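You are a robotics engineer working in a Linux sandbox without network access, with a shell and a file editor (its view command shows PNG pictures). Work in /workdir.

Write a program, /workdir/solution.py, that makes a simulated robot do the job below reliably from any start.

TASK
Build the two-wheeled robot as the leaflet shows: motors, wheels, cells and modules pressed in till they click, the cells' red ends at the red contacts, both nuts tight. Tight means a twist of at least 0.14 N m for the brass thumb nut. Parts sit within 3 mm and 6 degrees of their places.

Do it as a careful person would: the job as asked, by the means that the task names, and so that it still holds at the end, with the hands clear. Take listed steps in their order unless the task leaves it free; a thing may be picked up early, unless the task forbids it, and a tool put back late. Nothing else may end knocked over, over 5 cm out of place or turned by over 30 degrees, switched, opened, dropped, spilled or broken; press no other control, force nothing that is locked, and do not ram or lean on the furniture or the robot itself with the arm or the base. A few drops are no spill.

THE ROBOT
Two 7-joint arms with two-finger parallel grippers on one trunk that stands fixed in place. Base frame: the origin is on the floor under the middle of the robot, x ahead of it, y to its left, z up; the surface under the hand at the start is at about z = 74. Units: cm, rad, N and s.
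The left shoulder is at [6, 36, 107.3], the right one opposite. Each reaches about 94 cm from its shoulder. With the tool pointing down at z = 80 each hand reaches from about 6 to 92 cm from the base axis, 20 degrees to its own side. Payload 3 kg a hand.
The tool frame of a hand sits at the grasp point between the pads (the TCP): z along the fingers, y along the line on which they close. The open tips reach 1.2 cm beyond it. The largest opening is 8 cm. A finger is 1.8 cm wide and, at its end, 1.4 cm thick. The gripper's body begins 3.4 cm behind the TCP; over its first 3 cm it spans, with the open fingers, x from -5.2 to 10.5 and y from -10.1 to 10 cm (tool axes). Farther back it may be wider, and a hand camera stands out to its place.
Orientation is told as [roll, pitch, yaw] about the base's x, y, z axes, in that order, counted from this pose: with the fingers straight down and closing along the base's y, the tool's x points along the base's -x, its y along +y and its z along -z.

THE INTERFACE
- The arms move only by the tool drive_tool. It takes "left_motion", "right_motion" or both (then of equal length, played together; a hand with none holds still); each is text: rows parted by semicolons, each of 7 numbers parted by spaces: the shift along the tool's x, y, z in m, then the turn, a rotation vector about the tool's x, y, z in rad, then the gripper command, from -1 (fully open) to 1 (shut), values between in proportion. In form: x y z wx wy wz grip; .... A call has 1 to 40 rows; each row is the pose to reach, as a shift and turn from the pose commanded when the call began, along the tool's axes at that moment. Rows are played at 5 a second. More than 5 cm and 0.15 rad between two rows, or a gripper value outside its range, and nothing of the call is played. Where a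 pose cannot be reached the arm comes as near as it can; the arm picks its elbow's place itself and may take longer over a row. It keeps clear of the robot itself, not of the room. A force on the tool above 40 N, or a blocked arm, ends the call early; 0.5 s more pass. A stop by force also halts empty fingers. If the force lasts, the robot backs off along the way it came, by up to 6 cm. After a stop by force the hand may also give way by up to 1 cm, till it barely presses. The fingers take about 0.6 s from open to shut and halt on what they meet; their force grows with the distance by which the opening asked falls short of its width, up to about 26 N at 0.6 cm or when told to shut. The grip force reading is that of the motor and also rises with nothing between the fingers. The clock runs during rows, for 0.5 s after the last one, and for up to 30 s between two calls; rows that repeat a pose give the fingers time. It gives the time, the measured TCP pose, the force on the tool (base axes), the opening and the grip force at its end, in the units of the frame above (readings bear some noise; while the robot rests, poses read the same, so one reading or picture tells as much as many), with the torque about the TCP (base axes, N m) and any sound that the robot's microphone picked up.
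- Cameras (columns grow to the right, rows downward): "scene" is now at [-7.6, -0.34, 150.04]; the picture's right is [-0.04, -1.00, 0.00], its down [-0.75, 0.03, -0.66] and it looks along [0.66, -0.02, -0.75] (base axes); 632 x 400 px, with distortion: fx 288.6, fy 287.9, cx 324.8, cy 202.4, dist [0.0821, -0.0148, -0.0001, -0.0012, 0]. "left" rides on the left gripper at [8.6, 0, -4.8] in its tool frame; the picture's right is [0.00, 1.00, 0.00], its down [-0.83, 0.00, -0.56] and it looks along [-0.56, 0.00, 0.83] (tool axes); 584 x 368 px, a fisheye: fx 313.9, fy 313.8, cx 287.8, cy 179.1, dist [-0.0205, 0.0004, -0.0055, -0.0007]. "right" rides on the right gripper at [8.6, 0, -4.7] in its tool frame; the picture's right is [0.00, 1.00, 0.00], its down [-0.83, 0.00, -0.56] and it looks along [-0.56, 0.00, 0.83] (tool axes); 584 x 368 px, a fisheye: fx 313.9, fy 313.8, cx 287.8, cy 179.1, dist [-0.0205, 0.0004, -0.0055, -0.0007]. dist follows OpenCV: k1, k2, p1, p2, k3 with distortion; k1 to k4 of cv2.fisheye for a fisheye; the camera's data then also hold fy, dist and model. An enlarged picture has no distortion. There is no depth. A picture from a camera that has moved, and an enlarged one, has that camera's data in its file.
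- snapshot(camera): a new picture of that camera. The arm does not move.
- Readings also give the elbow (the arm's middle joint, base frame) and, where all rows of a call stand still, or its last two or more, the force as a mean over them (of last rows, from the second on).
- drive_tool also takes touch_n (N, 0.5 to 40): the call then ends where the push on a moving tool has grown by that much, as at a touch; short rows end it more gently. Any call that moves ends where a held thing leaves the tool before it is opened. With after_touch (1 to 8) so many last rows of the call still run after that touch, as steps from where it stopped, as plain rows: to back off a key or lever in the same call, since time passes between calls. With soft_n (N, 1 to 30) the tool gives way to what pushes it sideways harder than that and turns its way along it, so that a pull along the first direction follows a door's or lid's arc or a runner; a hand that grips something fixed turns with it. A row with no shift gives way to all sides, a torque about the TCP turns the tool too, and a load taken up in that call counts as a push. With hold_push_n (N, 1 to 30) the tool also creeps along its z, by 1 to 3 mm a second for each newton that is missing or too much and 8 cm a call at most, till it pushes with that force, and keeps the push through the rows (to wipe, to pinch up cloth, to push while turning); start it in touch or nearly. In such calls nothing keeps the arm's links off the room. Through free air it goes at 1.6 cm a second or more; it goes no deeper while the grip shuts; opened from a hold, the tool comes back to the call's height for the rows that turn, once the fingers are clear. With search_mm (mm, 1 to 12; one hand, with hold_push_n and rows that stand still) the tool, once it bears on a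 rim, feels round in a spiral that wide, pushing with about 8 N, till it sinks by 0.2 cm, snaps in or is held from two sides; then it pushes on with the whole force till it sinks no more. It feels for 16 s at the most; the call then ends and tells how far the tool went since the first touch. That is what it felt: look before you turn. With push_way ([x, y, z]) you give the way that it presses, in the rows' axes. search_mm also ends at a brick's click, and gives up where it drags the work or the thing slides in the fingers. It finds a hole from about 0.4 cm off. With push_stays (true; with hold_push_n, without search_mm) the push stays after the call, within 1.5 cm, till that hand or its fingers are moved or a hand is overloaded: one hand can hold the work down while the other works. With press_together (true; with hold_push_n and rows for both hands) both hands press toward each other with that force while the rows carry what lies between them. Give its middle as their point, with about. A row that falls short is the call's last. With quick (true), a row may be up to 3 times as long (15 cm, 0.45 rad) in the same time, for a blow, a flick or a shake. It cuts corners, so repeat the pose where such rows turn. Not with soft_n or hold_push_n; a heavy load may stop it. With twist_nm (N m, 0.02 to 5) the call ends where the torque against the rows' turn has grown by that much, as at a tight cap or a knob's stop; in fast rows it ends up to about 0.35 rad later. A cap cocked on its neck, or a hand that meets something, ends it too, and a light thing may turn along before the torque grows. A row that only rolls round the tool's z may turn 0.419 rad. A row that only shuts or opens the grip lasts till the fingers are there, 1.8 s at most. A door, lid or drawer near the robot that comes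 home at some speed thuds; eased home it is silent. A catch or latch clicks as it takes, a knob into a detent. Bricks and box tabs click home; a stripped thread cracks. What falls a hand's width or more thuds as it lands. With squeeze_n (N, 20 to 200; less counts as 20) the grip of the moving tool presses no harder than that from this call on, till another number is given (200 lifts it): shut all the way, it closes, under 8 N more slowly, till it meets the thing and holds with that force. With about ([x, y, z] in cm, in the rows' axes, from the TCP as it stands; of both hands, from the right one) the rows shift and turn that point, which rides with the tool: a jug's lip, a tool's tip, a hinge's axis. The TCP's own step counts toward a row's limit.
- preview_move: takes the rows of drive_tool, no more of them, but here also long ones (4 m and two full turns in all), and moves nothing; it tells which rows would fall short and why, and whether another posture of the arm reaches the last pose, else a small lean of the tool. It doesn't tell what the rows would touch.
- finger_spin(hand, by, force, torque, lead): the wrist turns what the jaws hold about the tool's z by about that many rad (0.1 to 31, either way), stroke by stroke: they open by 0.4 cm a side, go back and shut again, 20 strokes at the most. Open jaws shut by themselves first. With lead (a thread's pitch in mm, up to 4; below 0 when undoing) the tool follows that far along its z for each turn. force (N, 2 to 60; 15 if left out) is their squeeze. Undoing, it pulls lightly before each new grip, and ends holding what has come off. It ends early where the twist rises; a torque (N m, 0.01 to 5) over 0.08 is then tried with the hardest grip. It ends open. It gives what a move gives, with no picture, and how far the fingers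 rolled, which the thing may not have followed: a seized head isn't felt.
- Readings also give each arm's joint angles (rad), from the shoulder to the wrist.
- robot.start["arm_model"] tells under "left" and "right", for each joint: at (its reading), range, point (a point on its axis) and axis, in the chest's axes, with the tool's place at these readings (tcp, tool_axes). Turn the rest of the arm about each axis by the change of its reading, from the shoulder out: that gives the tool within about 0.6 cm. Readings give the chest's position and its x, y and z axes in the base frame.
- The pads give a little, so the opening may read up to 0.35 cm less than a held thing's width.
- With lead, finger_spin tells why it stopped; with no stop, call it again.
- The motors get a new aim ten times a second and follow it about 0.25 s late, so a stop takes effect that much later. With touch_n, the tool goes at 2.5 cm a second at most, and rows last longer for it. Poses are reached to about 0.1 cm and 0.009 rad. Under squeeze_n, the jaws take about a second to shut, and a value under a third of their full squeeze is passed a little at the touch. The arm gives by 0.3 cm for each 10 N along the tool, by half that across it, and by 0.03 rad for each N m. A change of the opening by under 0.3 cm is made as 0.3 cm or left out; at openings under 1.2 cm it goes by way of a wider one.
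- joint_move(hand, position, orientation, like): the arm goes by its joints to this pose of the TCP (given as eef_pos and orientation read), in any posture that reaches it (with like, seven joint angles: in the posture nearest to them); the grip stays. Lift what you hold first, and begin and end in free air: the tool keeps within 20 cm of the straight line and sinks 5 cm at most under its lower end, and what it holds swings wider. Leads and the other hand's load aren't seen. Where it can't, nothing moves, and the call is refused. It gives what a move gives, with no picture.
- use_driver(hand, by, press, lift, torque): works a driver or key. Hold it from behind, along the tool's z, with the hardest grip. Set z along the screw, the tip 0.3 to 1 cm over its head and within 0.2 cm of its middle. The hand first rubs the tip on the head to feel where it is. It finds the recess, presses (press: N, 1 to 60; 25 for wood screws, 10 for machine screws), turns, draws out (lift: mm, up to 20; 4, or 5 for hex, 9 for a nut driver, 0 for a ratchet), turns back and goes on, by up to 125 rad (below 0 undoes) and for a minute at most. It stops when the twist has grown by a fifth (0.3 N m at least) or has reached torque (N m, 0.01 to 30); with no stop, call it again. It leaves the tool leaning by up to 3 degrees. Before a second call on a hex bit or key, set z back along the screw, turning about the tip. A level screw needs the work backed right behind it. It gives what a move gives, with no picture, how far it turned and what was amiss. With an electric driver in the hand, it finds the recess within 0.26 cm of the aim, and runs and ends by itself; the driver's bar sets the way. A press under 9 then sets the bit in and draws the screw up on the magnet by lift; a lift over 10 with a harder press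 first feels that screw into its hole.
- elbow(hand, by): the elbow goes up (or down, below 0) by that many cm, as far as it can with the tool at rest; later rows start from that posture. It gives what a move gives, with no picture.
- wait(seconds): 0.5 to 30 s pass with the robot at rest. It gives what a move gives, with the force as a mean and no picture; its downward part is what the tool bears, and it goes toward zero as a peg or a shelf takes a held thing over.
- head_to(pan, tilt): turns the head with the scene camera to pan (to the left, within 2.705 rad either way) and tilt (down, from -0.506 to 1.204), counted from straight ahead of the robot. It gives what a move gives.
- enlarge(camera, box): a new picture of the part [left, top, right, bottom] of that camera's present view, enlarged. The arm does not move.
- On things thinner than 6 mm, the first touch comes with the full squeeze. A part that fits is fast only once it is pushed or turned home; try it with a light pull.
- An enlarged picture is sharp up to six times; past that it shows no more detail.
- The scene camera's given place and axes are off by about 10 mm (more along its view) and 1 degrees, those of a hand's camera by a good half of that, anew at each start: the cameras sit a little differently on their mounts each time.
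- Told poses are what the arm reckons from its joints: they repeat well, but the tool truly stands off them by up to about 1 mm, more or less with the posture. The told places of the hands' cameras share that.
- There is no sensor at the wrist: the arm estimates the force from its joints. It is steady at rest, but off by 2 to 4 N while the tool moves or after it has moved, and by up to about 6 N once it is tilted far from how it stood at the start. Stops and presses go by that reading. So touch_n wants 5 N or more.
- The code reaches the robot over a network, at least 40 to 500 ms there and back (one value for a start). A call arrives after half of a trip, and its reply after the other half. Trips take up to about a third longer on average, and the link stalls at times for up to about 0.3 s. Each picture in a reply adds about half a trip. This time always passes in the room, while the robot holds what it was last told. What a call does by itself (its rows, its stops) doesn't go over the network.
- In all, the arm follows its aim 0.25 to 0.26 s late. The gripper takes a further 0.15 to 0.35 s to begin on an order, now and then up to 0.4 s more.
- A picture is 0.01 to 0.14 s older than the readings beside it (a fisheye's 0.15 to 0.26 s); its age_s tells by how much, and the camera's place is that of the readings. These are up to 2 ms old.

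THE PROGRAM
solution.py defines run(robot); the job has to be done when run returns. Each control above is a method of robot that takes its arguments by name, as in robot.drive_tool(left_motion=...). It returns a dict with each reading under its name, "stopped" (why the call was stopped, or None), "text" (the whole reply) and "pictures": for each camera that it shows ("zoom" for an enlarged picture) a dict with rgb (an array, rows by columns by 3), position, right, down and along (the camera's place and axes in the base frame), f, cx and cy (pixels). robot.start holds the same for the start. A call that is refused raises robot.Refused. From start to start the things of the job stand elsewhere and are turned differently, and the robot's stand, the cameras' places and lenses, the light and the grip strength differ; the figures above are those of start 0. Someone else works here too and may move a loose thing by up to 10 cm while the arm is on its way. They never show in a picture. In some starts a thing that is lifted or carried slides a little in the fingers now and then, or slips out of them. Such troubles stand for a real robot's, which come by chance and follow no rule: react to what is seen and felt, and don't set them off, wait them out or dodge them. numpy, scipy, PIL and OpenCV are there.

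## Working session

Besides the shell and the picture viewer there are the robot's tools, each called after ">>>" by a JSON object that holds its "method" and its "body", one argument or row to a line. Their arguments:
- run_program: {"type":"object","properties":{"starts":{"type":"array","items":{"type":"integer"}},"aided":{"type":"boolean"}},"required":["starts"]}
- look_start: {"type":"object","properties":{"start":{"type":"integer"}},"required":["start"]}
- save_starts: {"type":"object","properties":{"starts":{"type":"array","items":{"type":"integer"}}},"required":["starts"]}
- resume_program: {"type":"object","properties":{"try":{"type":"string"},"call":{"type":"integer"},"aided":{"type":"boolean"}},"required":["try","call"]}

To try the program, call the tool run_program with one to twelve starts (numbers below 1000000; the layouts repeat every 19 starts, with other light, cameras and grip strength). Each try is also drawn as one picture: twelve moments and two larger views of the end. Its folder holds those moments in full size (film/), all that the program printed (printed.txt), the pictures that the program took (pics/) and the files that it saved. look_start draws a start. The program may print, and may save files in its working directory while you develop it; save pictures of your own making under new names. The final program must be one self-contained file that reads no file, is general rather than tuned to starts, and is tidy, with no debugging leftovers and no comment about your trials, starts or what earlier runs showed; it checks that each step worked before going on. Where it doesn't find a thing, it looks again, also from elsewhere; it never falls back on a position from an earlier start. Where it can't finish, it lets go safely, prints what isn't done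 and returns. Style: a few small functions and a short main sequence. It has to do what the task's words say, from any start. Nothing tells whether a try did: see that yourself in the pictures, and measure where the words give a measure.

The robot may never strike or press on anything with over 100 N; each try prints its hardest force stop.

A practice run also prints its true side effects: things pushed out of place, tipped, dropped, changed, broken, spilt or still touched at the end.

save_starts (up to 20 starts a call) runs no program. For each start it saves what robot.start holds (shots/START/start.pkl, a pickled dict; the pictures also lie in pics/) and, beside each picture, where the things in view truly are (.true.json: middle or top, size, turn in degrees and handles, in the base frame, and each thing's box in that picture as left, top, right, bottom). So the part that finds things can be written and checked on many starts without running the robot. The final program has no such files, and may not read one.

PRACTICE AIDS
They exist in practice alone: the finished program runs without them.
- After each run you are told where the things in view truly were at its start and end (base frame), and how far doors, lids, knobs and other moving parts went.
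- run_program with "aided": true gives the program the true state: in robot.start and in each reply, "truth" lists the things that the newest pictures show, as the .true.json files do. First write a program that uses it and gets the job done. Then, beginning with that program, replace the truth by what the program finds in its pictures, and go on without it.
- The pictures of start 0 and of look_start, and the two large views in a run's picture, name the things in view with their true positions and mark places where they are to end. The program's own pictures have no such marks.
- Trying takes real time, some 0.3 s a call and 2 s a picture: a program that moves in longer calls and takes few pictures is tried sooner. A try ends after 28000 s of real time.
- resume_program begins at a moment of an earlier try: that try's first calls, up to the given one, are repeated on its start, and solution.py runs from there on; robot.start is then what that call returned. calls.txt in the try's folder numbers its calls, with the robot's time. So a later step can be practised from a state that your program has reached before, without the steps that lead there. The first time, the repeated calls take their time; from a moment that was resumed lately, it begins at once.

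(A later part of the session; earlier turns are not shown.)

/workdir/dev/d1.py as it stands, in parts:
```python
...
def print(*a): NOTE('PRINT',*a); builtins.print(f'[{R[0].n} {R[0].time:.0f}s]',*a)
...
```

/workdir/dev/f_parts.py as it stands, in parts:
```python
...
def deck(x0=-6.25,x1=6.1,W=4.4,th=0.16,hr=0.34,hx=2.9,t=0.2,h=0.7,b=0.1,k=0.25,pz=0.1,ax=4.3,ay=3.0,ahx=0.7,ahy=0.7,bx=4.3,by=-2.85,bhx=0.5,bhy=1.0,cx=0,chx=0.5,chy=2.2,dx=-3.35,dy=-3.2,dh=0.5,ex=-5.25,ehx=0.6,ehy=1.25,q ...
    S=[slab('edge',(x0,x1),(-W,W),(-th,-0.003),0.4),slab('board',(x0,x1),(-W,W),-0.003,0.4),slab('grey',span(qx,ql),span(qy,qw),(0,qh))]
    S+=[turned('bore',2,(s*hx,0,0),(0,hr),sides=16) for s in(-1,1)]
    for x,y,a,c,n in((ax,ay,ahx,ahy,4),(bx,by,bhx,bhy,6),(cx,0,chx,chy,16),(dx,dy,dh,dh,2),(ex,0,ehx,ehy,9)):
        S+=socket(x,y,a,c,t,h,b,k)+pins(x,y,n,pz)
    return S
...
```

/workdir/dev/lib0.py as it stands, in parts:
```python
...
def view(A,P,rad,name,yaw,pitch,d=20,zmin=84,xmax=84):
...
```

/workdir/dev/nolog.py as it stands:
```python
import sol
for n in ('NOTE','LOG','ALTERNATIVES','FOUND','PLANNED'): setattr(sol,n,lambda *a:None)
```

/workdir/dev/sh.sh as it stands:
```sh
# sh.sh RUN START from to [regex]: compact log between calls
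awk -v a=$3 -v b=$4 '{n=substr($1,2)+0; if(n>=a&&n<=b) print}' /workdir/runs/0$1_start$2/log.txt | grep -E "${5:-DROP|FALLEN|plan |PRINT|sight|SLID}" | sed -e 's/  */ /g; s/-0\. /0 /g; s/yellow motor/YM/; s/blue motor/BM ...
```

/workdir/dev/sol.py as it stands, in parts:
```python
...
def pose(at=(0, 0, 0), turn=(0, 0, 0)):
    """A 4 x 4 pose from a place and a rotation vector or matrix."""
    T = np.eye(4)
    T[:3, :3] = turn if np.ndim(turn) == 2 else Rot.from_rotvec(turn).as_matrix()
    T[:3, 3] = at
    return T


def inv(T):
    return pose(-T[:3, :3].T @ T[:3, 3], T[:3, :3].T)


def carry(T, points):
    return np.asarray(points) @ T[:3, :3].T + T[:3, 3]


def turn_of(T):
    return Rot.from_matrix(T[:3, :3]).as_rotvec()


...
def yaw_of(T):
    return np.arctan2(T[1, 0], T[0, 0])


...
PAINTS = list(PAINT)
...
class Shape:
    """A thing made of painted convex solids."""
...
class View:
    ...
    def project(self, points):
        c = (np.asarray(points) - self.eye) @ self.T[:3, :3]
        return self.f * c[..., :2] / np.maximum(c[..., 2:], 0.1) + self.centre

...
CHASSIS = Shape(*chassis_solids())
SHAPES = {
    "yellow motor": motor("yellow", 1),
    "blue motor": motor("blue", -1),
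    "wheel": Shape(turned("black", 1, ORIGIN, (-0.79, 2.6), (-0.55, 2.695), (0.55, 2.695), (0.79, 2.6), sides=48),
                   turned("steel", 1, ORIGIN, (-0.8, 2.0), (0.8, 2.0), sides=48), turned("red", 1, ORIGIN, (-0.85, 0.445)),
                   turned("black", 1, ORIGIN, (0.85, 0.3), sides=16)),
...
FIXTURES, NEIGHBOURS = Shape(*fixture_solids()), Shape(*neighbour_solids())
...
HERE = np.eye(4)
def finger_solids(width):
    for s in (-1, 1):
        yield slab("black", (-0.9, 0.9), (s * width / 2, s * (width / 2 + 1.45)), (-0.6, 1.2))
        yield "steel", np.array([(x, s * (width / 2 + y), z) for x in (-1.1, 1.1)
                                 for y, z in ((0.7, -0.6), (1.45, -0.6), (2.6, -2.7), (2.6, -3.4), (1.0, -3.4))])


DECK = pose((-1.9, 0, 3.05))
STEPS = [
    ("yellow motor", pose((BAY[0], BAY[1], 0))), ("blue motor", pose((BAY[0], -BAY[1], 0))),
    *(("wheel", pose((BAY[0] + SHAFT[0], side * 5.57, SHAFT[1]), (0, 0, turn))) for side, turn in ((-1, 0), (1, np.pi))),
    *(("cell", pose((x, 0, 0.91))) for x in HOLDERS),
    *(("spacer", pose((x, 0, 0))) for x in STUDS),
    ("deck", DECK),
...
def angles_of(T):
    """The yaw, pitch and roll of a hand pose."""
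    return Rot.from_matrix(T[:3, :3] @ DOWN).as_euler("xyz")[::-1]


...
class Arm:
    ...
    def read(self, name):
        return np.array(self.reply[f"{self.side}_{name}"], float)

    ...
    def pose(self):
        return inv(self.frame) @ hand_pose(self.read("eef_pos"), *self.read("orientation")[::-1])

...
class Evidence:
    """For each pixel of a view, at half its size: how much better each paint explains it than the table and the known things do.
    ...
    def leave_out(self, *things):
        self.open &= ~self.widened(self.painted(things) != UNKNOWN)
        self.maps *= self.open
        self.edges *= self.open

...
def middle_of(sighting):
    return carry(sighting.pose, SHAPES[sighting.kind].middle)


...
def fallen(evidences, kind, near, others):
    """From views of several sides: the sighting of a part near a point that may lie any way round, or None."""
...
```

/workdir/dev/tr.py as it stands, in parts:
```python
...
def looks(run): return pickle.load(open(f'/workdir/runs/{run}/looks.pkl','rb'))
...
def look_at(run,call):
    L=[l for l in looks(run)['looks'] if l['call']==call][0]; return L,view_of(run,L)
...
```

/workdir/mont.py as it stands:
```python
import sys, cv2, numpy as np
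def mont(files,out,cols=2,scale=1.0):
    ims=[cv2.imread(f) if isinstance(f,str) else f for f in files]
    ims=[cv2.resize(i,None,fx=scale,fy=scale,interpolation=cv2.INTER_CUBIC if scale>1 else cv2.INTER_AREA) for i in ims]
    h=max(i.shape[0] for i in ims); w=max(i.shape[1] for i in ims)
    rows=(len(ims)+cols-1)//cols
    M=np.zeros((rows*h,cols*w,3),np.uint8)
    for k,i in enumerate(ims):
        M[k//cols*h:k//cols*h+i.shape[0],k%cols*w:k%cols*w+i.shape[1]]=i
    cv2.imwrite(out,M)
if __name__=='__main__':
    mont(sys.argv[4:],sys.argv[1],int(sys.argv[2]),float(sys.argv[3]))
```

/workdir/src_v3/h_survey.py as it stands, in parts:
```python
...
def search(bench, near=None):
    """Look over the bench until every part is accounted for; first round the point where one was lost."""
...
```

View /workdir/v/a.png

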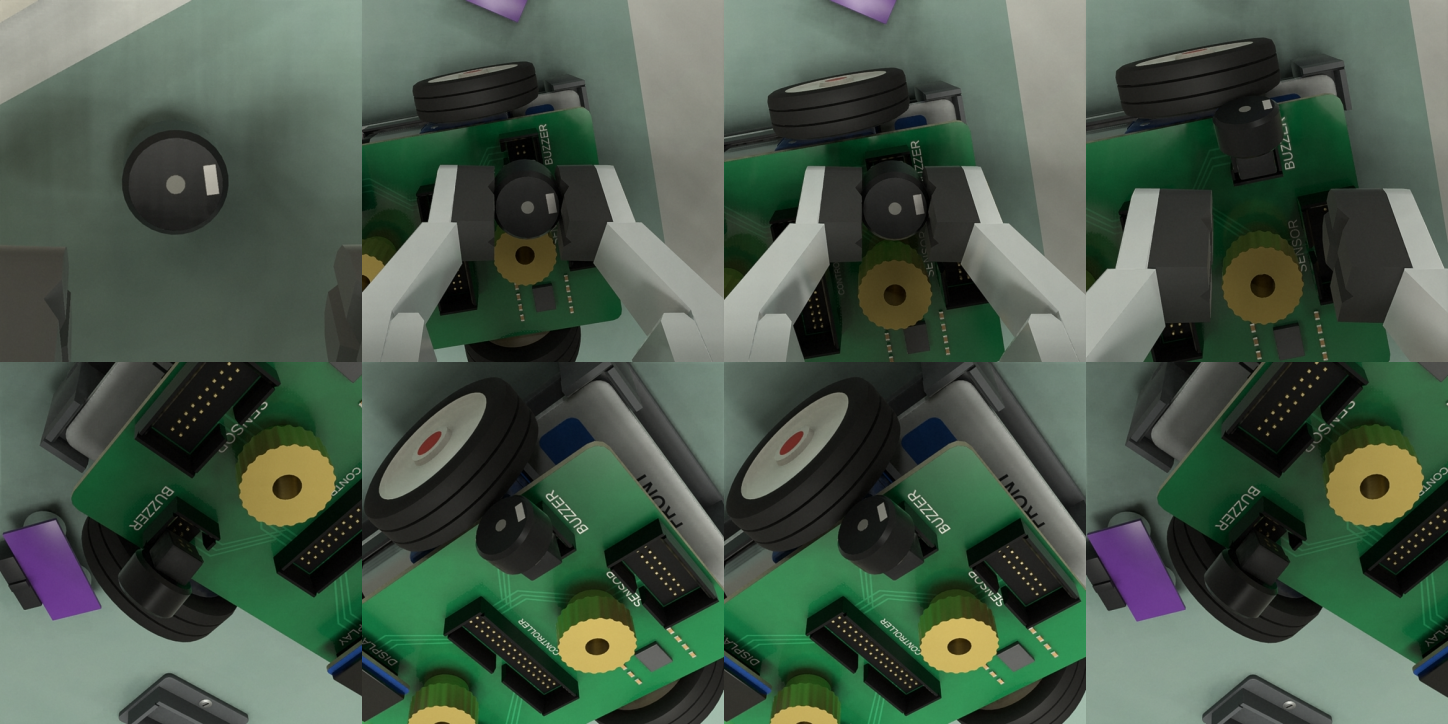

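```bash
cd /workdir/dev; grep -E '^\[(64[0-9]) ' ../runs/029_start107/log.txt | cut -c1-220; cat > t20.py <<'E'
from tr import *
run='029_start107'
D=looks(run)
for L in D['looks']:
    if L['call'] in (618,621,631,641,643,652):
        print(L['call'],L['side'],'hand',L['hand'][:3,3],np.degrees(angles_of(L['hand'])),L['width'])
        for t in L['truth']:
            if any(k in t['name'] for k in ('buzzer','deck','chassis')): print('   ',t['name'],carry(inv(L['frame']),t['centre']),{k:v for k,v in t.items() if k not in('name','centre','box','size')})
        for f in D['fits']:
            if f['call']==L['call']: print('    fit',f['name'],carry(f['T'],(SHAPES.get(f['name']) or CHASSIS).middle),np.degrees(turn_of(f['T'])),round(f['seen'],2))
E
python t20.py 2>&1 | cut -c1-200
```

```text
[641 1605s]      meas buzzer [ 0.08 -0.04 -0.   -0.    0.01 -0.  ] seen 0.60 sup 188 work [-0.08 -0.    0.04 -0.38] 
[643 1608s]      meas buzzer [-0.03  0.04 -0.02 -0.05 -0.   -0.03] seen 0.51 sup 157 work [-0.07  0.05  0.11 -0.32] 
[648 1616s]       {'touch_n': 8} pos [61.12, -8.78, 82.34] F [-1.1, 0.1, 2.1] w 1.68 | touch8 | 
[648 1616s] short 0.23890880485755428
[649 1619s]       {'touch_n': 22} pos [61.19, -8.64, 82.63] F [-0.1, -0.5, 0.4] w 1.68 | touch10 | 
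618 right hand [2.492 3.032 7.218] [90.323 -0.573 -0.573] 2.3
    carrier deck [-2.012  0.009  3.318] {'yaw': -91.0, 'tilt': 0, 'foot_top_z': [79.9, 80.8]}
    buzzer module [16.684 -2.32  -2.182] {'yaw': -21.0, 'tilt': 0, 'foot_top_z': [74.0, 75.8]}
    fit driver [2.497 2.954 6.696] [ 0.14  -0.31   0.138] 0.61
    fit driver [2.496 2.969 6.688] [ 0.486 -0.316  0.269] 0.61
    fit driver [2.496 2.979 6.683] [ 0.635 -0.332  0.227] 0.61
    fit driver [2.497 2.883 6.615] [-6.887 -0.472  0.39 ] 0.49
    fit driver [2.525 3.902 5.909] [-3.207 -0.409  0.153] 0.45
    fit driver [2.5   3.406 6.327] [-0.949 -0.031  0.703] 0.44
    fit driver [2.506 2.889 6.487] [-12.921  -0.81   -0.263] 0.47
    fit driver [2.499 2.872 5.723] [-4.419  0.585 -0.336] 0.13
    fit driver [2.5   2.371 5.933] [21.72  -0.27   0.334] 0.1
    fit driver [2.497 2.702 5.661] [-15.602   0.469  -0.463] 0.13
    fit deck [-2.057 -0.06   3.277] [-0.004  0.053 -0.642] 0.53
621 right hand [2.363 3.122 5.718] [90.266 -0.516 -0.115] 2.3
    carrier deck [-2.012  0.009  3.318] {'yaw': -91.0, 'tilt': 0, 'foot_top_z': [79.9, 80.8]}
    buzzer module [16.684 -2.32  -2.182] {'yaw': -21.0, 'tilt': 0, 'foot_top_z': [74.0, 75.8]}
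    fit driver [2.405 3.054 5.222] [0.089 0.15  0.09 ] 0.58
    fit driver [2.399 3.005 5.131] [-6.681  0.245  0.359] 0.53
    fit driver [2.406 3.075 5.212] [0.49  0.061 0.01 ] 0.58
    fit driver [2.406 2.965 5.029] [-13.163  -0.008  -0.173] 0.49
    fit driver [2.405 3.01  5.003] [-12.723  -0.036  -0.309] 0.48
    fit driver [2.39  3.031 4.928] [20.434  0.803  0.232] 0.21
    fit driver [2.411 2.969 4.896] [-19.152  -0.182  -0.477] 0.46
    fit driver [2.404 2.82  4.339] [ 4.045  0.565 -0.23 ] 0.08
    fit driver [2.143 3.557 3.877] [16.641  0.02  -0.172] 0.11
    fit driver [2.437 3.237 3.471] [-18.137   0.098  -0.155] 0.09
    fit deck [-2.031 -0.036  3.299] [ 0.04   0.095 -0.665] 0.5
631 right hand [16.394 -2.119  4.328] [151.63   29.908   0.401] 2.9
    carrier deck [-2.012  0.009  3.318] {'yaw': -90.0, 'tilt': 0, 'foot_top_z': [79.9, 80.8]}
    buzzer module [16.684 -2.32  -2.182] {'yaw': -21.0, 'tilt': 0, 'foot_top_z': [74.0, 75.8]}
    fit buzzer [16.651 -2.393 -2.147] [-0.004  0.019 69.031] 0.66
    fit buzzer [16.405 -2.334 -2.481] [ 8.744  7.578 66.609] 0.61
    fit buzzer [16.648 -2.393 -2.157] [ -0.008   0.032 171.512] 0.51
    fit buzzer [16.64  -2.398 -2.17 ] [  0.361   0.957 171.186] 0.51
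    fit buzzer [16.648 -2.392 -2.155] [   0.015    0.01  -120.875] 0.51
    fit buzzer [16.778 -2.435 -2.106] [   6.934   -6.982 -126.851] 0.38
    fit buzzer [16.648 -2.393 -2.154] [ -0.003   0.021 -31.609] 0.51
    fit buzzer [16.419 -2.317 -2.285] [  0.188  16.908 -33.771] 0.52
    fit buzzer [16.651 -2.393 -2.147] [-0.004  0.019 69.031] 0.66
    fit buzzer [16.405 -2.334 -2.481] [ 8.744  7.578 66.609] 0.61
    fit buzzer [16.648 -2.393 -2.157] [ -0.008   0.032 171.512] 0.51
    fit buzzer [16.64  -2.398 -2.17 ] [  0.361   0.957 171.186] 0.51
    fit buzzer [16.648 -2.392 -2.155] [   0.015    0.01  -120.875] 0.51
    fit buzzer [16.778 -2.435 -2.106] [   6.934   -6.982 -126.851] 0.38
    fit buzzer [16.648 -2.393 -2.154] [ -0.003   0.021 -31.609] 0.51
    fit buzzer [16.419 -2.317 -2.285] [  0.188  16.908 -33.771] 0.52
641 right hand [-5.217 -2.786  7.518] [79.494 29.908 -0.115] 1.68
    carrier deck [-2.012  0.009  3.318] {'yaw': -90.0, 'tilt': 0, 'foot_top_z': [79.9, 80.8]}
    buzzer module [-5.217 -3.086  6.618] {'yaw': -90.0, 'tilt': 0, 'foot_top_z': [82.8, 84.6]}
    fit buzzer [-5.246 -3.156  6.582] [-0.128 -0.053 -0.128] 0.6
    fit buzzer [-5.242 -3.186  6.614] [-1.047 -0.248 -0.178] 0.62
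    fit buzzer [-5.241 -3.161  6.583] [-0.358 -0.366 -0.333] 0.61
    fit buzzer [-5.237 -3.24   6.678] [-2.382 -0.324 -0.191] 0.6
    fit buzzer [-5.244 -3.166  6.586] [-0.674 -0.188 -0.205] 0.63
    fit buzzer [-5.242 -3.149  6.563] [-0.275 -0.412 -0.329] 0.62
    fit buzzer [-5.241 -3.201  6.627] [-1.624 -0.228 -0.115] 0.62
    fit buzzer [-5.393 -3.302  4.966] [-12.081   1.794  -0.045] 0.11
    fit buzzer [-5.409 -3.012  4.789] [18.144 -3.716 -0.323] 0.1
    fit buzzer [-5.417 -3.568  5.416] [-17.682   3.133  -0.104] 0.14
    fit deck [-2.074  0.007  3.314] [ 0.03   0.021 -0.381] 0.4
643 right hand [-5.257 -2.886  6.018] [79.494 29.908 -0.115] 1.68
    carrier deck [-2.012  0.009  3.318] {'yaw': -90.0, 'tilt': 0, 'foot_top_z': [79.9, 80.8]}
    buzzer module [-5.317 -3.186  5.118] {'yaw': -90.0, 'tilt': 0, 'foot_top_z': [81.3, 83.1]}
    fit buzzer [-5.319 -3.218  5.059] [-0.181 -0.054 -0.158] 0.51
    fit buzzer [-5.33  -3.328  5.173] [-3.898  1.025  0.151] 0.58
    fit buzzer [-5.325 -3.258  5.077] [-2.554  0.444 -0.155] 0.54
    fit buzzer [-5.325 -3.373  5.235] [-4.704  0.955  0.362] 0.57
    fit buzzer [-5.329 -3.298  5.126] [-3.542  0.842  0.121] 0.57
    fit buzzer [-5.322 -3.254  5.069] [-2.588  0.2   -0.131] 0.55
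    fit buzzer [-5.329 -3.356  5.21 ] [-4.514  1.141  0.313] 0.58
    fit buzzer [-5.448 -3.477  3.766] [-10.483   1.318   0.026] 0.1
    fit buzzer [-5.388 -3.279  3.719] [19.237 -3.934 -0.116] 0.1
    fit buzzer [-5.471 -3.699  4.052] [-17.541   2.742   0.099] 0.13
    fit deck [-2.069  0.054  3.382] [ 0.047  0.035 -0.318] 0.4
652 right hand [-5.227 -2.686  8.498] [79.093 29.393  0.   ] 2.28
    carrier deck [-1.912  0.109  3.318] {'yaw': -89.0, 'tilt': 0, 'foot_top_z': [79.9, 80.8]}
    buzzer module [-5.218 -3.886  4.318] {'yaw': -89.0, 'tilt': 76, 'foot_top_z': [80.3, 82.5]}
    fit buzzer [-5.457 -3.206  3.961] [ 0.001 -0.026 -0.011] 0.1
    fit buzzer [-5.32  -3.8    3.948] [-2.514  1.118 -0.111] 0.13
    fit buzzer [-5.395 -2.885  3.995] [ 0.195 -0.297  0.46 ] 0.08
    fit deck [-1.958  0.022  3.277] [ 0.028 -0.006  0.784] 0.35
```

```bash
cd /workdir; bash dev/sh.sh 29 107 814 832 '.' 200; echo; bash dev/sh.sh 29 107 270 500 'FALLEN|plan |PRINT|sight|SLID|cand nut' 170
```

```text
[815] PRINT buzzer: it is not found
[825] alt buzzer [(-47, 1.6, 0.47), (116, 1.7, 0.52), (92, 1.7, 0.69), (-139, 1.6, 0.6)]
[825] cand buzzer [-5.28 5.29 -2.13] up 1.00 seen 0.69 q 0.70 whole 1.00
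[828] cand sensor [-5.37 -10.66 -2.33] up -0.00 seen 0.73 q 3.54 whole 1.00
[828] alt buzzer [(45, 1.4, 0.26), (-136, 1.3, 0.47), (-47, 1.3, 0.37), (-89, 1.3, 0.5)]
[828] cand buzzer [-5.36 -5.41 -2.13] up 1.00 seen 0.50 q 0.51 whole 1.00
[830] cand controller [-24.85 -30.16 -2.41] up 1.00 seen 0.76 q 1.83 whole 1.00
[830] PRINT buzzer: it leaves no hand room to take it

[277] PRINT nut: it slipped out of the fingers
[287] FALLEN nut [7.34 21.26 -1.96] up [0.57 -0.82 0 ] yaw 103 seen 0.75 q 3.16 truth [7.43 21.2 -2.07] tilt 90 yaw -77.0
[287] plan nut [7.34 21.26 -1.96] [0.57 -0.82 0 ] gc 0.0 left cost 5.0 relay w 2.2 leans 0 0
[289] sight nut [0. -0.03 -0.02 0.01 -0.07 0.01] 0.72
[308] FALLEN nut [-20.02 6.05 -1.98] up [0.29 -0.96 0 ] yaw 90 seen 0.79 q 3.36 truth [-19.9 5.95 -2.07] tilt 90 yaw -90.0
[308] plan nut [15.95 15.18 -2.24] [0. 0 1.] gc 0.0 left cost 6.1 relay w 2.2 leans 10 10
[310] sight nut [0.03 -0.04 -0.06 0. 0.06 0. ] 0.73
[315] PRINT nut: it slipped out of the fingers
[323] FALLEN nut [18.76 14.72 -2.08] up [0.89 0.03 0.45] yaw 30 seen 0.75 q 0.86 truth [18.82 14.69 -2.17] tilt 63 yaw -44.0
[323] plan nut [-20.02 6.05 -1.98] [0.29 -0.96 0 ] gc 0.0 left cost 17.1 relay w 2.2 leans 30 60
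[325] sight nut [0.03 -0.01 -0.05 0 -0.06 0.25] 0.7
[340] plan nut [-20. 6. -0.74] [0. 0. 1.] gc 0.0 right cost 0.5 direct w 2.2 leans 0 0
[344] sight nut [0. 0. 0. 0. 0. 0.] 0.39
[344] PRINT nut: it is not where it was
[349] cand nut [18.62 14.63 -2.24] up 1.00 seen 0.63 q 1.25 whole 0.46
[355] cand nut [-17.39 8.07 -2.24] up 1.00 seen 0.64 q 3.29 whole 1.00
[369] FALLEN nut [18.74 14.74 -2.05] up [-0.87 0.21 0.45] yaw -118 seen 0.75 q 0.88 truth [18.82 14.69 -2.17] tilt 63 yaw -44.0
[369] plan nut [-17.39 8.07 -2.24] [0 0 1.] gc 0.0 right cost 2.5 direct w 2.2 leans 0 0
[372] sight nut [0.25 -0.11 -0.84 -2.94 20.46 -7.24] 0.41
[372] plan nut [18.74 14.74 -2.05] [-0.87 0.21 0.45] gc 0.0 left cost 38.8 relay w 2.2 gap 1.1 leans 43 20
[376] sight nut [-0.04 0.02 0.01 0.03 0 0.3 ] 0.78
[384] meas nut [0.07 0.28 0.1 8.1 -0.11 -0.98] seen 0.41 sup 194
[388] plan nut [-23. -2. -2.24] [0. 0. 1.] gc 0.0 right cost 2.2 direct w 2.2 leans 0 0
[393] sight nut [-0.21 0.1 -0.06 -0.02 0.02 -0.01] 0.79
[435] PRINT nut: it leaves no hand room to take it
[446] cand nut [-17.4 8.1 -2.24] up 1.00 seen 0.64 q 3.30 whole 1.00
[455] plan nut [-17.4 8.1 -2.24] [0. 0 1.] gc 0.0 right cost 0.0 direct w 2.2 leans 0 0
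[457] sight nut [0.27 -0.13 -0.89 -3.1 20.55 -7.09] 0.41
[457] PRINT nut: it leaves no hand room to take it
[468] cand nut [-17.48 8.11 -2.24] up 1.00 seen 0.65 q 3.35 whole 1.00
[477] plan nut [-17.48 8.11 -2.24] [0. 0 1.] gc 0.0 right cost 0.0 direct w 2.2 leans 0 0
[479] sight nut [0. 0. 0. 0. 0. 0.] 0.39
[479] PRINT nut: it is not where it was
[490] FALLEN nut [-17.01 7.99 -2.33] up [-0.03 -0.01 -1. ] yaw 166 seen 0.69 q 3.51 truth [-16.89 7.94 -2.37] tilt 180 yaw -166.0
[490] plan nut [-17.01 7.99 -2.33] [-0.03 -0.01 -1. ] gc 8.0 left cost 31.4 relay w 1.51 leans 2 62
[492] sight nut [0 0 0 0.1 -0.05 0 ] 0.68
```

```bash
cd /workdir; python - <<'E'
import glob,re,collections
st=collections.defaultdict(list)
for f in sorted(glob.glob('runs/02[2-9]_start*/log.txt')):
    L=open(f).read().split('\n'); kind=None
    for i,l in enumerate(L):
        m=re.search(r'plan (.+?) \[.*leans (\d+) (\d+)',l)
        if m: kind,lean=m.group(1),int(m.group(3))
        m=re.search(r'\] short (\S+)',l)
        if m:
            ctx=' '.join(L[i-2:i+2]); search='search_mm' in ' '.join(L[i-4:i])
            st[kind].append((round(float(m.group(1)),2),'snap' in ctx,lean,search,f.split('/')[1]))
for k,v in st.items():
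    print(k,len(v),'clicked',sum(x[1] for x in v),'search',sum(x[3] for x in v),'leans',collections.Counter(x[2] for x in v).most_common(5))
    if k not in('wheel',): print('    no click:',[(x[0],x[2],x[3],x[4][1:].replace('_start',':')) for x in v if not x[1]][:14])
E
```

```text
yellow motor 33 clicked 32 search 0 leans [(0, 30), (10, 2), (20, 1)]
    no click: [(0.1, 0, False, '29:110')]
blue motor 33 clicked 32 search 0 leans [(0, 33)]
    no click: [(-0.0, 0, False, '26:1')]
wheel 63 clicked 62 search 2 leans [(10, 34), (0, 28), (60, 1)]
screen 27 clicked 27 search 12 leans [(0, 25), (10, 2)]
    no click: []
driver 27 clicked 25 search 5 leans [(0, 26), (10, 1)]
    no click: [(0.16, 0, False, '27:50'), (0.06, 0, True, '27:52')]
buzzer 27 clicked 26 search 3 leans [(0, 21), (20, 3), (10, 2), (30, 1)]
    no click: [(0.24, 30, False, '29:107')]
sensor 26 clicked 26 search 0 leans [(0, 26)]
    no click: []
controller 26 clicked 26 search 2 leans [(0, 26)]
    no click: []
```

```bash
cd /workdir; for f in runs/02[6-9]_start*/log.txt; do awk -v f=$f '/plan /{k=$4} /meas/{m=$0} /touch_n.: 8/{t=$0} /search_mm/{print substr(f,6,12), k, substr(m,index(m,"seen")); print "      " substr(t,index(t,"pos"),60); print "      " substr($0,index($0,"pos"),330)}' $f; done | cut -c1-300 | head -70
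```

```text
026_start10/ wheel seen 0.44 sup 405 work [ 0.04 -0.02  0.04 -0.07] 
      pos [57.43, 1.42, 79.49] F [0.9, -0.2, -0.2] w 5.29 | touch7
      pos [57.4, 1.37, 79.45] F [-3.0, 8.4, 0.4] w 5.29 |  | the left tool went since the first touch: [-0.02, -0.03, -0.03]
026_start12/ yellow seen 0.39 sup 319 work [-0.03 -0.02 -0.01  0.1 ] 
      pos [63.72, -2.63, 80.32] F [0.0, -0.3, -0.8] w 2.07 | touch
      pos [63.63, -2.59, 80.23] F [-2.5, -0.3, 5.5] w 2.07 |  | the right tool went since the first touch: [-0.1, 0.05, -0.1]
026_start13/ spacer [459 858s]       {'hold_push_n': 10, 'search_mm': 3} pos [62.16, -0.8, 80.18] F [0.4, 0.2, 0.6] w 1.3 | stopped in row 10 (left hand): it sank and bears again, or is held from two sides; the commanded pose is now the measured one | the left tool went since the first touch: [0.27,
      pos [61.85, -0.99, 83.99] F [1.0, -0.4, -1.3] w 1.3 | touch6
      pos [62.16, -0.8, 80.18] F [0.4, 0.2, 0.6] w 1.3 | stopped in row 10 (left hand): it sank and bears again, or is held from two sides; the commanded pose is now the measured one | the left tool went since the first touch: [0.27, 0.2, -3.81]
026_start13/ spacer [518 987s]       {'hold_push_n': 10, 'search_mm': 3} pos [61.71, -0.96, 83.15] F [0.3, -1.4, 2.2] w 1.3 | stopped in row 10 (right hand): it sank and bears again, or is held from two sides; the commanded pose is now the measured one | the right tool went since the first touch: [0
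      pos [61.49, -0.87, 84.19] F [0.1, 0.1, 2.2] w 1.3 | touch5 |
      pos [61.71, -0.96, 83.15] F [0.3, -1.4, 2.2] w 1.3 | stopped in row 10 (right hand): it sank and bears again, or is held from two sides; the commanded pose is now the measured one | the right tool went since the first touch: [0.19, -0.12, -1.02]
027_start50/ screen [448 1148s]       {'hold_push_n': 10, 'search_mm': 3} pos [68.68, -9.05, 81.95] F [1.8, 2.1, 0.5] w 2.6 | stopped in row 10 (right hand): it sank and bears again, or is held from two sides; the commanded pose is now the measured one | the right tool went since the first touch: [-
      pos [68.83, -8.92, 82.31] F [-0.1, -0.2, -0.2] w 2.6 | touch
      pos [68.68, -9.05, 81.95] F [1.8, 2.1, 0.5] w 2.6 | stopped in row 10 (right hand): it sank and bears again, or is held from two sides; the commanded pose is now the measured one | the right tool went since the first touch: [-0.14, -0.13, -0.35]
027_start52/ driver [454 1072s]       {'hold_push_n': 10, 'search_mm': 3} pos [68.75, 6.91, 81.58] F [-1.2, 0.1, 1.4] w 2.28 | stopped in row 10 (right hand): it sank and bears again, or is held from two sides; the commanded pose is now the measured one | the right tool went since the first touch: [
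      pos [68.8, 7.04, 81.97] F [-0.9, -0.4, 0.9] w 2.28 | touch8 
      pos [68.75, 6.91, 81.58] F [-1.2, 0.1, 1.4] w 2.28 | stopped in row 10 (right hand): it sank and bears again, or is held from two sides; the commanded pose is now the measured one | the right tool went since the first touch: [-0.09, -0.14, 0.01]
027_start52/ controller [600 1358s]       {'hold_push_n': 10, 'search_mm': 3} pos [64.51, 4.01, 81.63] F [0.0, 3.0, 1.4] w 5.51 | stopped in row 10 (right hand): it sank and bears again, or is held from two sides; the commanded pose is now the measured one | the right tool went since the first touch
      pos [64.54, 4.23, 82.07] F [-2.2, -0.5, -0.7] w 5.51 | touch
      pos [64.51, 4.01, 81.63] F [0.0, 3.0, 1.4] w 5.51 | stopped in row 10 (right hand): it sank and bears again, or is held from two sides; the commanded pose is now the measured one | the right tool went since the first touch: [-0.02, -0.2, -0.4]
027_start53/ spacer [235 427s]       {'hold_push_n': 10, 'search_mm': 3} pos [61.57, -10.92, 80.06] F [0.4, 0.3, 1.4] w 1.29 | stopped in row 10 (right hand): it sank and bears again, or is held from two sides; the commanded pose is now the measured one | the right tool went since the first touch: [
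      pos [61.7, -10.62, 82.66] F [0.0, -2.1, 2.5] w 1.29 | touch1
      pos [61.57, -10.92, 80.06] F [0.4, 0.3, 1.4] w 1.29 | stopped in row 10 (right hand): it sank and bears again, or is held from two sides; the commanded pose is now the measured one | the right tool went since the first touch: [-0.13, -0.26, -2.58]
027_start56/ screen [414 1156s]       {'hold_push_n': 10, 'search_mm': 3} pos [63.74, 6.05, 81.77] F [1.5, 2.8, -0.2] w 2.6 | stopped in row 10 (right hand): it sank and bears again, or is held from two sides; the commanded pose is now the measured one | the right tool went since the first touch: [-
      pos [63.78, 6.23, 82.12] F [-0.1, 0.3, 0.7] w 2.6 | touch6 |
      pos [63.74, 6.05, 81.77] F [1.5, 2.8, -0.2] w 2.6 | stopped in row 10 (right hand): it sank and bears again, or is held from two sides; the commanded pose is now the measured one | the right tool went since the first touch: [-0.09, -0.12, 0.04]
029_start104 screen [487 1319s]       {'hold_push_n': 10, 'search_mm': 3} pos [73.71, -8.91, 81.82] F [0.6, -0.8, 1.0] w 2.6 | stopped in row 10 (right hand): it sank and bears again, or is held from two sides; the commanded pose is now the measured one | the right tool went since the first touch: [
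      pos [73.7, -8.89, 82.22] F [-0.2, -0.6, -0.7] w 2.6 | touch6
      pos [73.71, -8.91, 81.82] F [0.6, -0.8, 1.0] w 2.6 | stopped in row 10 (right hand): it sank and bears again, or is held from two sides; the commanded pose is now the measured one | the right tool went since the first touch: [-0.08, -0.04, 0.02]
029_start105 screen [452 1297s]       {'hold_push_n': 10, 'search_mm': 3} pos [63.7, -8.8, 81.77] F [-1.4, 0.9, 4.3] w 2.62 | stopped in row 10 (right hand): it sank and bears again, or is held from two sides; the commanded pose is now the measured one | the right tool went since the first touch: [-
      pos [63.82, -8.62, 82.31] F [-2.0, 0.6, 3.6] w 2.62 | touch6
      pos [63.7, -8.8, 81.77] F [-1.4, 0.9, 4.3] w 2.62 | stopped in row 10 (right hand): it sank and bears again, or is held from two sides; the commanded pose is now the measured one | the right tool went since the first touch: [-0.08, -0.18, -0.52]
029_start105 buzzer [500 1395s]       {'hold_push_n': 10, 'search_mm': 3} pos [55.91, -9.24, 82.56] F [-0.8, 5.8, 2.0] w 1.69 | stopped in row 10 (right hand): it sank and bears again, or is held from two sides; the commanded pose is now the measured one | the right tool went since the first touch: 
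      pos [55.94, -9.01, 82.92] F [-1.8, -0.2, 2.6] w 1.68 | touch
      pos [55.91, -9.24, 82.56] F [-0.8, 5.8, 2.0] w 1.69 | stopped in row 10 (right hand): it sank and bears again, or is held from two sides; the commanded pose is now the measured one | the right tool went since the first touch: [-0.05, -0.24, 0.11]
029_start108 controller [546 1320s]       {'hold_push_n': 10, 'search_mm': 3} pos [64.29, -1.17, 81.76] F [1.5, 2.7, -0.3] w 5.5 | stopped in row 10 (right hand): it sank and bears again, or is held from two sides; the commanded pose is now the measured one | the right tool went since the first touc
      pos [64.39, -1.03, 82.12] F [0.6, 0.0, 0.4] w 5.5 | touch7 |
      pos [64.29, -1.17, 81.76] F [1.5, 2.7, -0.3] w 5.5 | stopped in row 10 (right hand): it sank and bears again, or is held from two sides; the commanded pose is now the measured one | the right tool went since the first touch: [-0.1, -0.12, -0.36]
029_start109 screen [432 1144s]       {'hold_push_n': 10, 'search_mm': 3} pos [68.78, 1.22, 81.82] F [-0.1, 1.6, 0.1] w 2.6 | stopped in row 10 (right hand): it sank and bears again, or is held from two sides; the commanded pose is now the measured one | the right tool went since the first touch: [0
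      pos [68.81, 1.22, 82.31] F [-0.7, 1.9, -0.2] w 2.6 | touch6 
      pos [68.78, 1.22, 81.82] F [-0.1, 1.6, 0.1] w 2.6 | stopped in row 10 (right hand): it sank and bears again, or is held from two sides; the commanded pose is now the measured one | the right tool went since the first touch: [0.01, 0.0, -0.41]
029_start109 buzzer [495 1265s]       {'hold_push_n': 10, 'search_mm': 3} pos [61.05, 0.57, 82.51] F [1.4, 5.7, 0.0] w 1.66 | stopped in row 10 (right hand): it sank and bears again, or is held from two sides; the commanded pose is now the measured one | the right tool went since the first touch: [-
      pos [61.12, 0.92, 82.88] F [-0.5, 0.6, 0.9] w 1.66 | touch6 
      pos [61.05, 0.57, 82.51] F [1.4, 5.7, 0.0] w 1.66 | stopped in row 10 (right hand): it sank and bears again, or is held from two sides; the commanded pose is now the measured one | the right tool went since the first touch: [-0.15, -0.27, 0.11]
029_start110 screen [420 1073s]       {'hold_push_n': 10, 'search_mm': 3} pos [68.89, -13.85, 81.83] F [0.6, -0.1, 3.2] w 2.61 | stopped in row 10 (right hand): it sank and bears again, or is held from two sides; the commanded pose is now the measured one | the right tool went since the first touch:
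      pos [68.85, -13.82, 82.24] F [1.2, -0.4, 2.4] w 2.61 | touch
      pos [68.89, -13.85, 81.83] F [0.6, -0.1, 3.2] w 2.61 | stopped in row 10 (right hand): it sank and bears again, or is held from two sides; the commanded pose is now the measured one | the right tool went since the first touch: [0.02, -0.04, -0.41]
029_start111 screen [413 1085s]       {'hold_push_n': 10, 'search_mm': 3} pos [68.71, -3.79, 81.76] F [0.9, -0.1, 2.5] w 2.62 | stopped in row 10 (right hand): it sank and bears again, or is held from two sides; the commanded pose is now the measured one | the right tool went since the first touch: 
      pos [68.74, -3.62, 82.31] F [-0.1, 1.1, 1.3] w 2.62 | touch6
      pos [68.71, -3.79, 81.76] F [0.9, -0.1, 2.5] w 2.62 | stopped in row 10 (right hand): it sank and bears again, or is held from two sides; the commanded pose is now the measured one | the right tool went since the first touch: [-0.04, -0.17, -0.52]
029_start111 driver [433 1127s]       {'hold_push_n': 10, 'search_mm': 3} pos [68.72, 1.99, 81.74] F [1.3, -0.3, 2.1] w 2.31 | stopped in row 10 (right hand): it sank and bears again, or is held from two sides; the commanded pose is now the measured one | the right tool went since the first touch: [
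      pos [68.72, 2.1, 82.25] F [0.0, 0.0, 1.6] w 2.31 | touch6 | 
      pos [68.72, 1.99, 81.74] F [1.3, -0.3, 2.1] w 2.31 | stopped in row 10 (right hand): it sank and bears again, or is held from two sides; the commanded pose is now the measured one | the right tool went since the first touch: [-0.05, -0.13, -0.51]
029_start62/ wheel seen 0.78 sup 905 work [-0.05 -0.01 -0.03 -0.04] 
      pos [57.46, -7.22, 78.73] F [-1.2, -0.6, 1.2] w 5.29 | touch
      pos [57.48, -6.65, 79.12] F [2.8, -7.1, -0.7] w 5.29 |  | the right tool went since the first touch: [0.03, 0.06, 0.39]
029_start62/ screen [397 1150s]       {'hold_push_n': 10, 'search_mm': 3} pos [63.65, -3.94, 81.81] F [0.1, 0.9, 1.1] w 2.6 | stopped in row 10 (right hand): it sank and bears again, or is held from two sides; the commanded pose is now the measured one | the right tool went since the first touch: [-
      pos [63.77, -3.79, 82.16] F [-0.6, 1.4, -0.4] w 2.6 | touch6
      pos [63.65, -3.94, 81.81] F [0.1, 0.9, 1.1] w 2.6 | stopped in row 10 (right hand): it sank and bears again, or is held from two sides; the commanded pose is now the measured one | the right tool went since the first touch: [-0.14, -0.14, -0.33]
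029_start62/ driver [426 1205s]       {'hold_push_n': 10, 'search_mm': 3} pos [63.79, 1.92, 81.73] F [-1.5, 0.5, 3.1] w 2.29 | stopped in row 10 (right hand): it sank and bears again, or is held from two sides; the commanded pose is now the measured one | the right tool went since the first touch: [
      pos [63.79, 2.07, 82.28] F [-0.6, -0.3, 1.0] w 2.3 | touch7 
      pos [63.79, 1.92, 81.73] F [-1.5, 0.5, 3.1] w 2.29 | stopped in row 10 (right hand): it sank and bears again, or is held from two sides; the commanded pose is now the measured one | the right tool went since the first touch: [-0.01, -0.13, -0.53]
029_start65/ screen [440 1225s]       {'hold_push_n': 10, 'search_mm': 3} pos [68.85, 1.18, 81.83] F [-2.4, -0.9, 1.0] w 2.59 | stopped in row 10 (right hand): it sank and bears again, or is held from two sides; the commanded pose is now the measured one | the right tool went since the first touch: 
      pos [68.71, 1.0, 82.24] F [-0.4, -0.4, 0.3] w 2.59 | touch6 
      pos [68.85, 1.18, 81.83] F [-2.4, -0.9, 1.0] w 2.59 | stopped in row 10 (right hand): it sank and bears again, or is held from two sides; the commanded pose is now the measured one | the right tool went since the first touch: [0.11, 0.18, -0.4]
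029_start65/ driver [463 1277s]       {'hold_push_n': 10, 'search_mm': 3} pos [68.72, 6.91, 81.79] F [-0.2, 0.2, 1.5] w 2.32 | stopped in row 10 (right hand): it sank and bears again, or is held from two sides; the commanded pose is now the measured one | the right tool went since the first touch: [
      pos [68.84, 7.04, 82.1] F [-1.0, -0.4, 0.0] w 2.32 | touch7 
      pos [68.72, 6.91, 81.79] F [-0.2, 0.2, 1.5] w 2.32 | stopped in row 10 (right hand): it sank and bears again, or is held from two sides; the commanded pose is now the measured one | the right tool went since the first touch: [-0.15, -0.16, 0.02]
```

```bash
cd /workdir/dev; cat > t21.py <<'E'
from tr import *
import glob,re,collections
TN={'screen':'screen','driver':'driver m','buzzer':'buzzer','sensor':'sensor','controller':'controller'}
goals=dict(STEPS); rows=collections.defaultdict(list)
for d in sorted(glob.glob('/workdir/runs/02[679]_start*')):
    run=d.split('/')[-1]
    try: D=looks(run)
    except Exception: continue
    log=open(d+'/log.txt').read().split('\n')
    for i,l in enumerate(log):
        if not re.search(r'\] short ',l): continue
        n=int(l[1:].split()[0]); L=[x for x in D['looks'] if x['call']<n][-1]
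        if not L['load'] or L['load'][0] not in TN: continue
        kind=L['load'][0]; F=[f for f in D['fits'] if f['call']==L['call']]; deck=F[-1]['T']; part=F[0]['T']
        tp=[t for t in L['truth'] if TN[kind] in t['name']]; td=[t for t in L['truth'] if 'deck' in t['name']]
        if not tp or not td: continue
        tp=carry(inv(L['frame']),tp[0]['centre']); td=carry(inv(L['frame']),td[0]['centre'])
        ep=carry(part,SHAPES[kind].middle)-tp; ed=carry(deck,SHAPES['deck'].middle)-td
        end=deck@inv(DECK)@goals[kind]@inv(part)@L['hand']
        pos=lambda s:carry(inv(L['frame']),eval(re.search(r'pos (\[.*?\])',s).group(1)))
        t=[x for x in log[i-4:i] if "'touch_n': 8}" in x][-1]; snap=[x for x in log[i-4:i+2] if 'snap' in x]
        rows[kind,L['side'],round(np.degrees(angles_of(L['hand'])[0])/90)*90].append(np.r_[ep,ed,pos(t)-end[:3,3],(pos(snap[0])-end[:3,3]) if snap else [np.nan]*3,np.degrees(yaw_of(deck)),any('search' in x for x in log[i-4:i])])
print('part err | deck err | touch-end | snap-end | deck yaw, search')
np.set_printoptions(precision=2)
for k,v in sorted(rows.items()):
    v=np.array(v); print(k,len(v)); print('   ',np.nanmean(v,0)); print('   ',np.nanstd(v,0))
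E
python t21.py 2>&1 | cut -c1-200
```

```text
part err | deck err | touch-end | snap-end | deck yaw, search
('buzzer', 'left', -90) 1
    [-0.02 -0.    0.14  0.04  0.    0.09  0.01 -0.06  0.13  0.01  0.02 -0.02 -0.36  0.  ]
    [0. 0. 0. 0. 0. 0. 0. 0. 0. 0. 0. 0. 0. 0.]
('buzzer', 'left', 90) 1
    [-0.18 -0.07  0.08 -0.15 -0.14  0.05  0.02 -0.02  0.1  -0.01  0.07 -0.04 -0.34  0.  ]
    [0. 0. 0. 0. 0. 0. 0. 0. 0. 0. 0. 0. 0. 0.]
('buzzer', 'right', -180) 1
    [ 0.02 -0.02  0.04  0.08  0.01 -0.03 -0.   -0.01  0.13 -0.03 -0.05 -0.04 -0.3   0.  ]
    [0. 0. 0. 0. 0. 0. 0. 0. 0. 0. 0. 0. 0. 0.]
('buzzer', 'right', -90) 6
    [ 0.01 -0.03  0.03  0.01 -0.04 -0.    0.03  0.    0.2  -0.01 -0.06 -0.01 -0.31  0.17]
    [0.07 0.07 0.06 0.08 0.06 0.04 0.03 0.03 0.18 0.02 0.07 0.03 0.21 0.37]
('buzzer', 'right', 0) 1
    [ 0.09 -0.05 -0.05  0.16 -0.03 -0.04  0.03  0.07  0.12 -0.02  0.06  0.01 -0.08  0.  ]
    [0. 0. 0. 0. 0. 0. 0. 0. 0. 0. 0. 0. 0. 0.]
('buzzer', 'right', 90) 11
    [-0.   -0.05 -0.02 -0.01 -0.02 -0.04  0.02  0.03  0.17 -0.03 -0.03 -0.04 -0.26  0.09]
    [0.05 0.06 0.07 0.06 0.06 0.06 0.03 0.03 0.14 0.02 0.07 0.07 0.2  0.29]
('controller', 'left', 0) 2
    [-0.12 -0.01  0.08 -0.05 -0.02  0.01  0.03 -0.03  0.17 -0.02  0.03  0.07 -0.49  0.  ]
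    [0.02 0.1  0.03 0.02 0.07 0.   0.   0.   0.02 0.04 0.01 0.   0.18 0.  ]
('controller', 'right', -180) 1
    [ 0.13 -0.12 -0.16  0.12 -0.09 -0.19 -0.    0.05  0.57 -0.   -0.12  0.01 -0.12  1.  ]
    [0. 0. 0. 0. 0. 0. 0. 0. 0. 0. 0. 0. 0. 0.]
('controller', 'right', 0) 16
    [-0.06 -0.05  0.05 -0.01 -0.02 -0.02  0.01  0.    0.18 -0.05 -0.02  0.04 -0.19  0.06]
    [0.08 0.07 0.04 0.09 0.07 0.05 0.03 0.03 0.1  0.03 0.02 0.02 0.19 0.24]
('controller', 'right', 180) 1
    [ 0.15 -0.09  0.07  0.1  -0.04 -0.04  0.04  0.04  0.17  0.06 -0.    0.06 -0.39  0.  ]
    [0. 0. 0. 0. 0. 0. 0. 0. 0. 0. 0. 0. 0. 0.]
('driver', 'right', -90) 3
    [ 0.09  0.    0.05  0.07 -0.02 -0.02  0.01  0.04  0.14 -0.02 -0.01  0.01 -0.4   0.  ]
    [0.06 0.04 0.02 0.06 0.05 0.01 0.01 0.02 0.01 0.01 0.02 0.02 0.17 0.  ]
('driver', 'right', 90) 18
    [ 0.02 -0.06  0.01  0.01 -0.04 -0.03  0.03  0.02  0.24 -0.01 -0.03  0.02 -0.31  0.22]
    [0.06 0.07 0.07 0.07 0.07 0.04 0.03 0.03 0.18 0.02 0.04 0.02 0.21 0.42]
('screen', 'right', -90) 3
    [ 0.09  0.01  0.03  0.09 -0.   -0.06 -0.01  0.01  0.3  -0.03  0.04  0.05 -0.42  0.33]
    [0.05 0.04 0.03 0.06 0.05 0.01 0.05 0.01 0.19 0.01 0.03 0.03 0.11 0.47]
('screen', 'right', 90) 18
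    [-0.   -0.11  0.02  0.01 -0.07 -0.02  0.02  0.01  0.35 -0.02 -0.05  0.02 -0.45  0.44]
    [0.07 0.07 0.04 0.07 0.08 0.05 0.04 0.04 0.22 0.02 0.03 0.02 0.2  0.5 ]
('sensor', 'left', -180) 1
    [-0.01  0.07  0.03  0.    0.06  0.04 -0.03 -0.05  0.07 -0.03  0.04 -0.04 -0.49  0.  ]
    [0. 0. 0. 0. 0. 0. 0. 0. 0. 0. 0. 0. 0. 0.]
('sensor', 'left', 180) 3
    [ 0.05 -0.    0.02  0.04 -0.04  0.04  0.01 -0.01  0.09 -0.04  0.05 -0.04 -0.34  0.  ]
    [0.04 0.08 0.01 0.05 0.08 0.02 0.02 0.01 0.01 0.01 0.02 0.01 0.2  0.  ]
('sensor', 'right', -180) 5
    [ 0.01  0.01 -0.01  0.03  0.01 -0.02 -0.02  0.02  0.09 -0.06 -0.   -0.06 -0.14  0.  ]
    [0.07 0.06 0.04 0.08 0.04 0.05 0.02 0.02 0.02 0.01 0.01 0.03 0.15 0.  ]
('sensor', 'right', 0) 9
    [ 0.11 -0.05 -0.04  0.05 -0.06 -0.01  0.06  0.01  0.09  0.02 -0.01 -0.06 -0.21  0.  ]
    [0.07 0.06 0.06 0.08 0.06 0.05 0.03 0.04 0.01 0.02 0.03 0.03 0.17 0.  ]
('sensor', 'right', 180) 2
    [-0.04 -0.05 -0.09 -0.   -0.04 -0.11  0.03  0.01  0.22 -0.    0.02  0.12 -0.32  0.  ]
    [0.05 0.03 0.06 0.07 0.03 0.08 0.01 0.01 0.13 0.04 0.01 0.23 0.08 0.  ]
```

```bash
cd /workdir/dev; cat > t22.py <<'E'
from tr import *
import sol
run='029_start107'
D=looks(run)
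print([(L['call'],L['by']) for L in D['looks'] if 660<L['call']<690])
ev=[]
for c in (665,667,669):
    L,v=look_at(run,c)
    th=[(CHASSIS,HERE),(FIXTURES,HERE)]+[(SHAPES[k],T) for k,T,p in L['parts'] if k!='buzzer']
    e=Evidence(v,th); e.leave_out((Shape(*finger_solids(L['width'])),L['hand'])); ev.append(e)
t=time.time(); f=fallen(ev,'buzzer',np.array((-5.3,-3.2,3.95)),th); print(time.time()-t,f and (f.score,f.seen,middle_of(f),f.pose[2,:3]))
ims=[]
for e in ev:
    im=(e.view.rgb[:,:,::-1]*150).clip(0,255).astype(np.uint8).copy()
    if f:
        for p in e.view.project(carry(f.pose,SHAPES['buzzer'].points)): cv2.circle(im,tuple(p.astype(int)),1,(0,255,255),-1)
    ims.append(im)
for e in ev:
    m=e.maps[PAINTS.index('black')]; ims.append(cv2.resize(cv2.cvtColor((128+40*m).clip(0,255).astype(np.uint8),cv2.COLOR_GRAY2BGR),None,fx=2,fy=2))
mont(ims,'/workdir/v/a.png',3,0.7)
E
python t22.py 2>&1 | cut -c1-300
```

```text
[(661, 'measure'), (665, 'measure'), (667, 'measure'), (669, 'measure'), (671, 'look_from'), (673, 'look_from'), (675, 'look_from'), (677, 'look_from'), (679, 'look_from'), (681, 'look_from'), (683, 'look_from'), (685, 'look_from'), (687, 'look_from'), (689, 'look_from')]
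12.734464168548584 None
```

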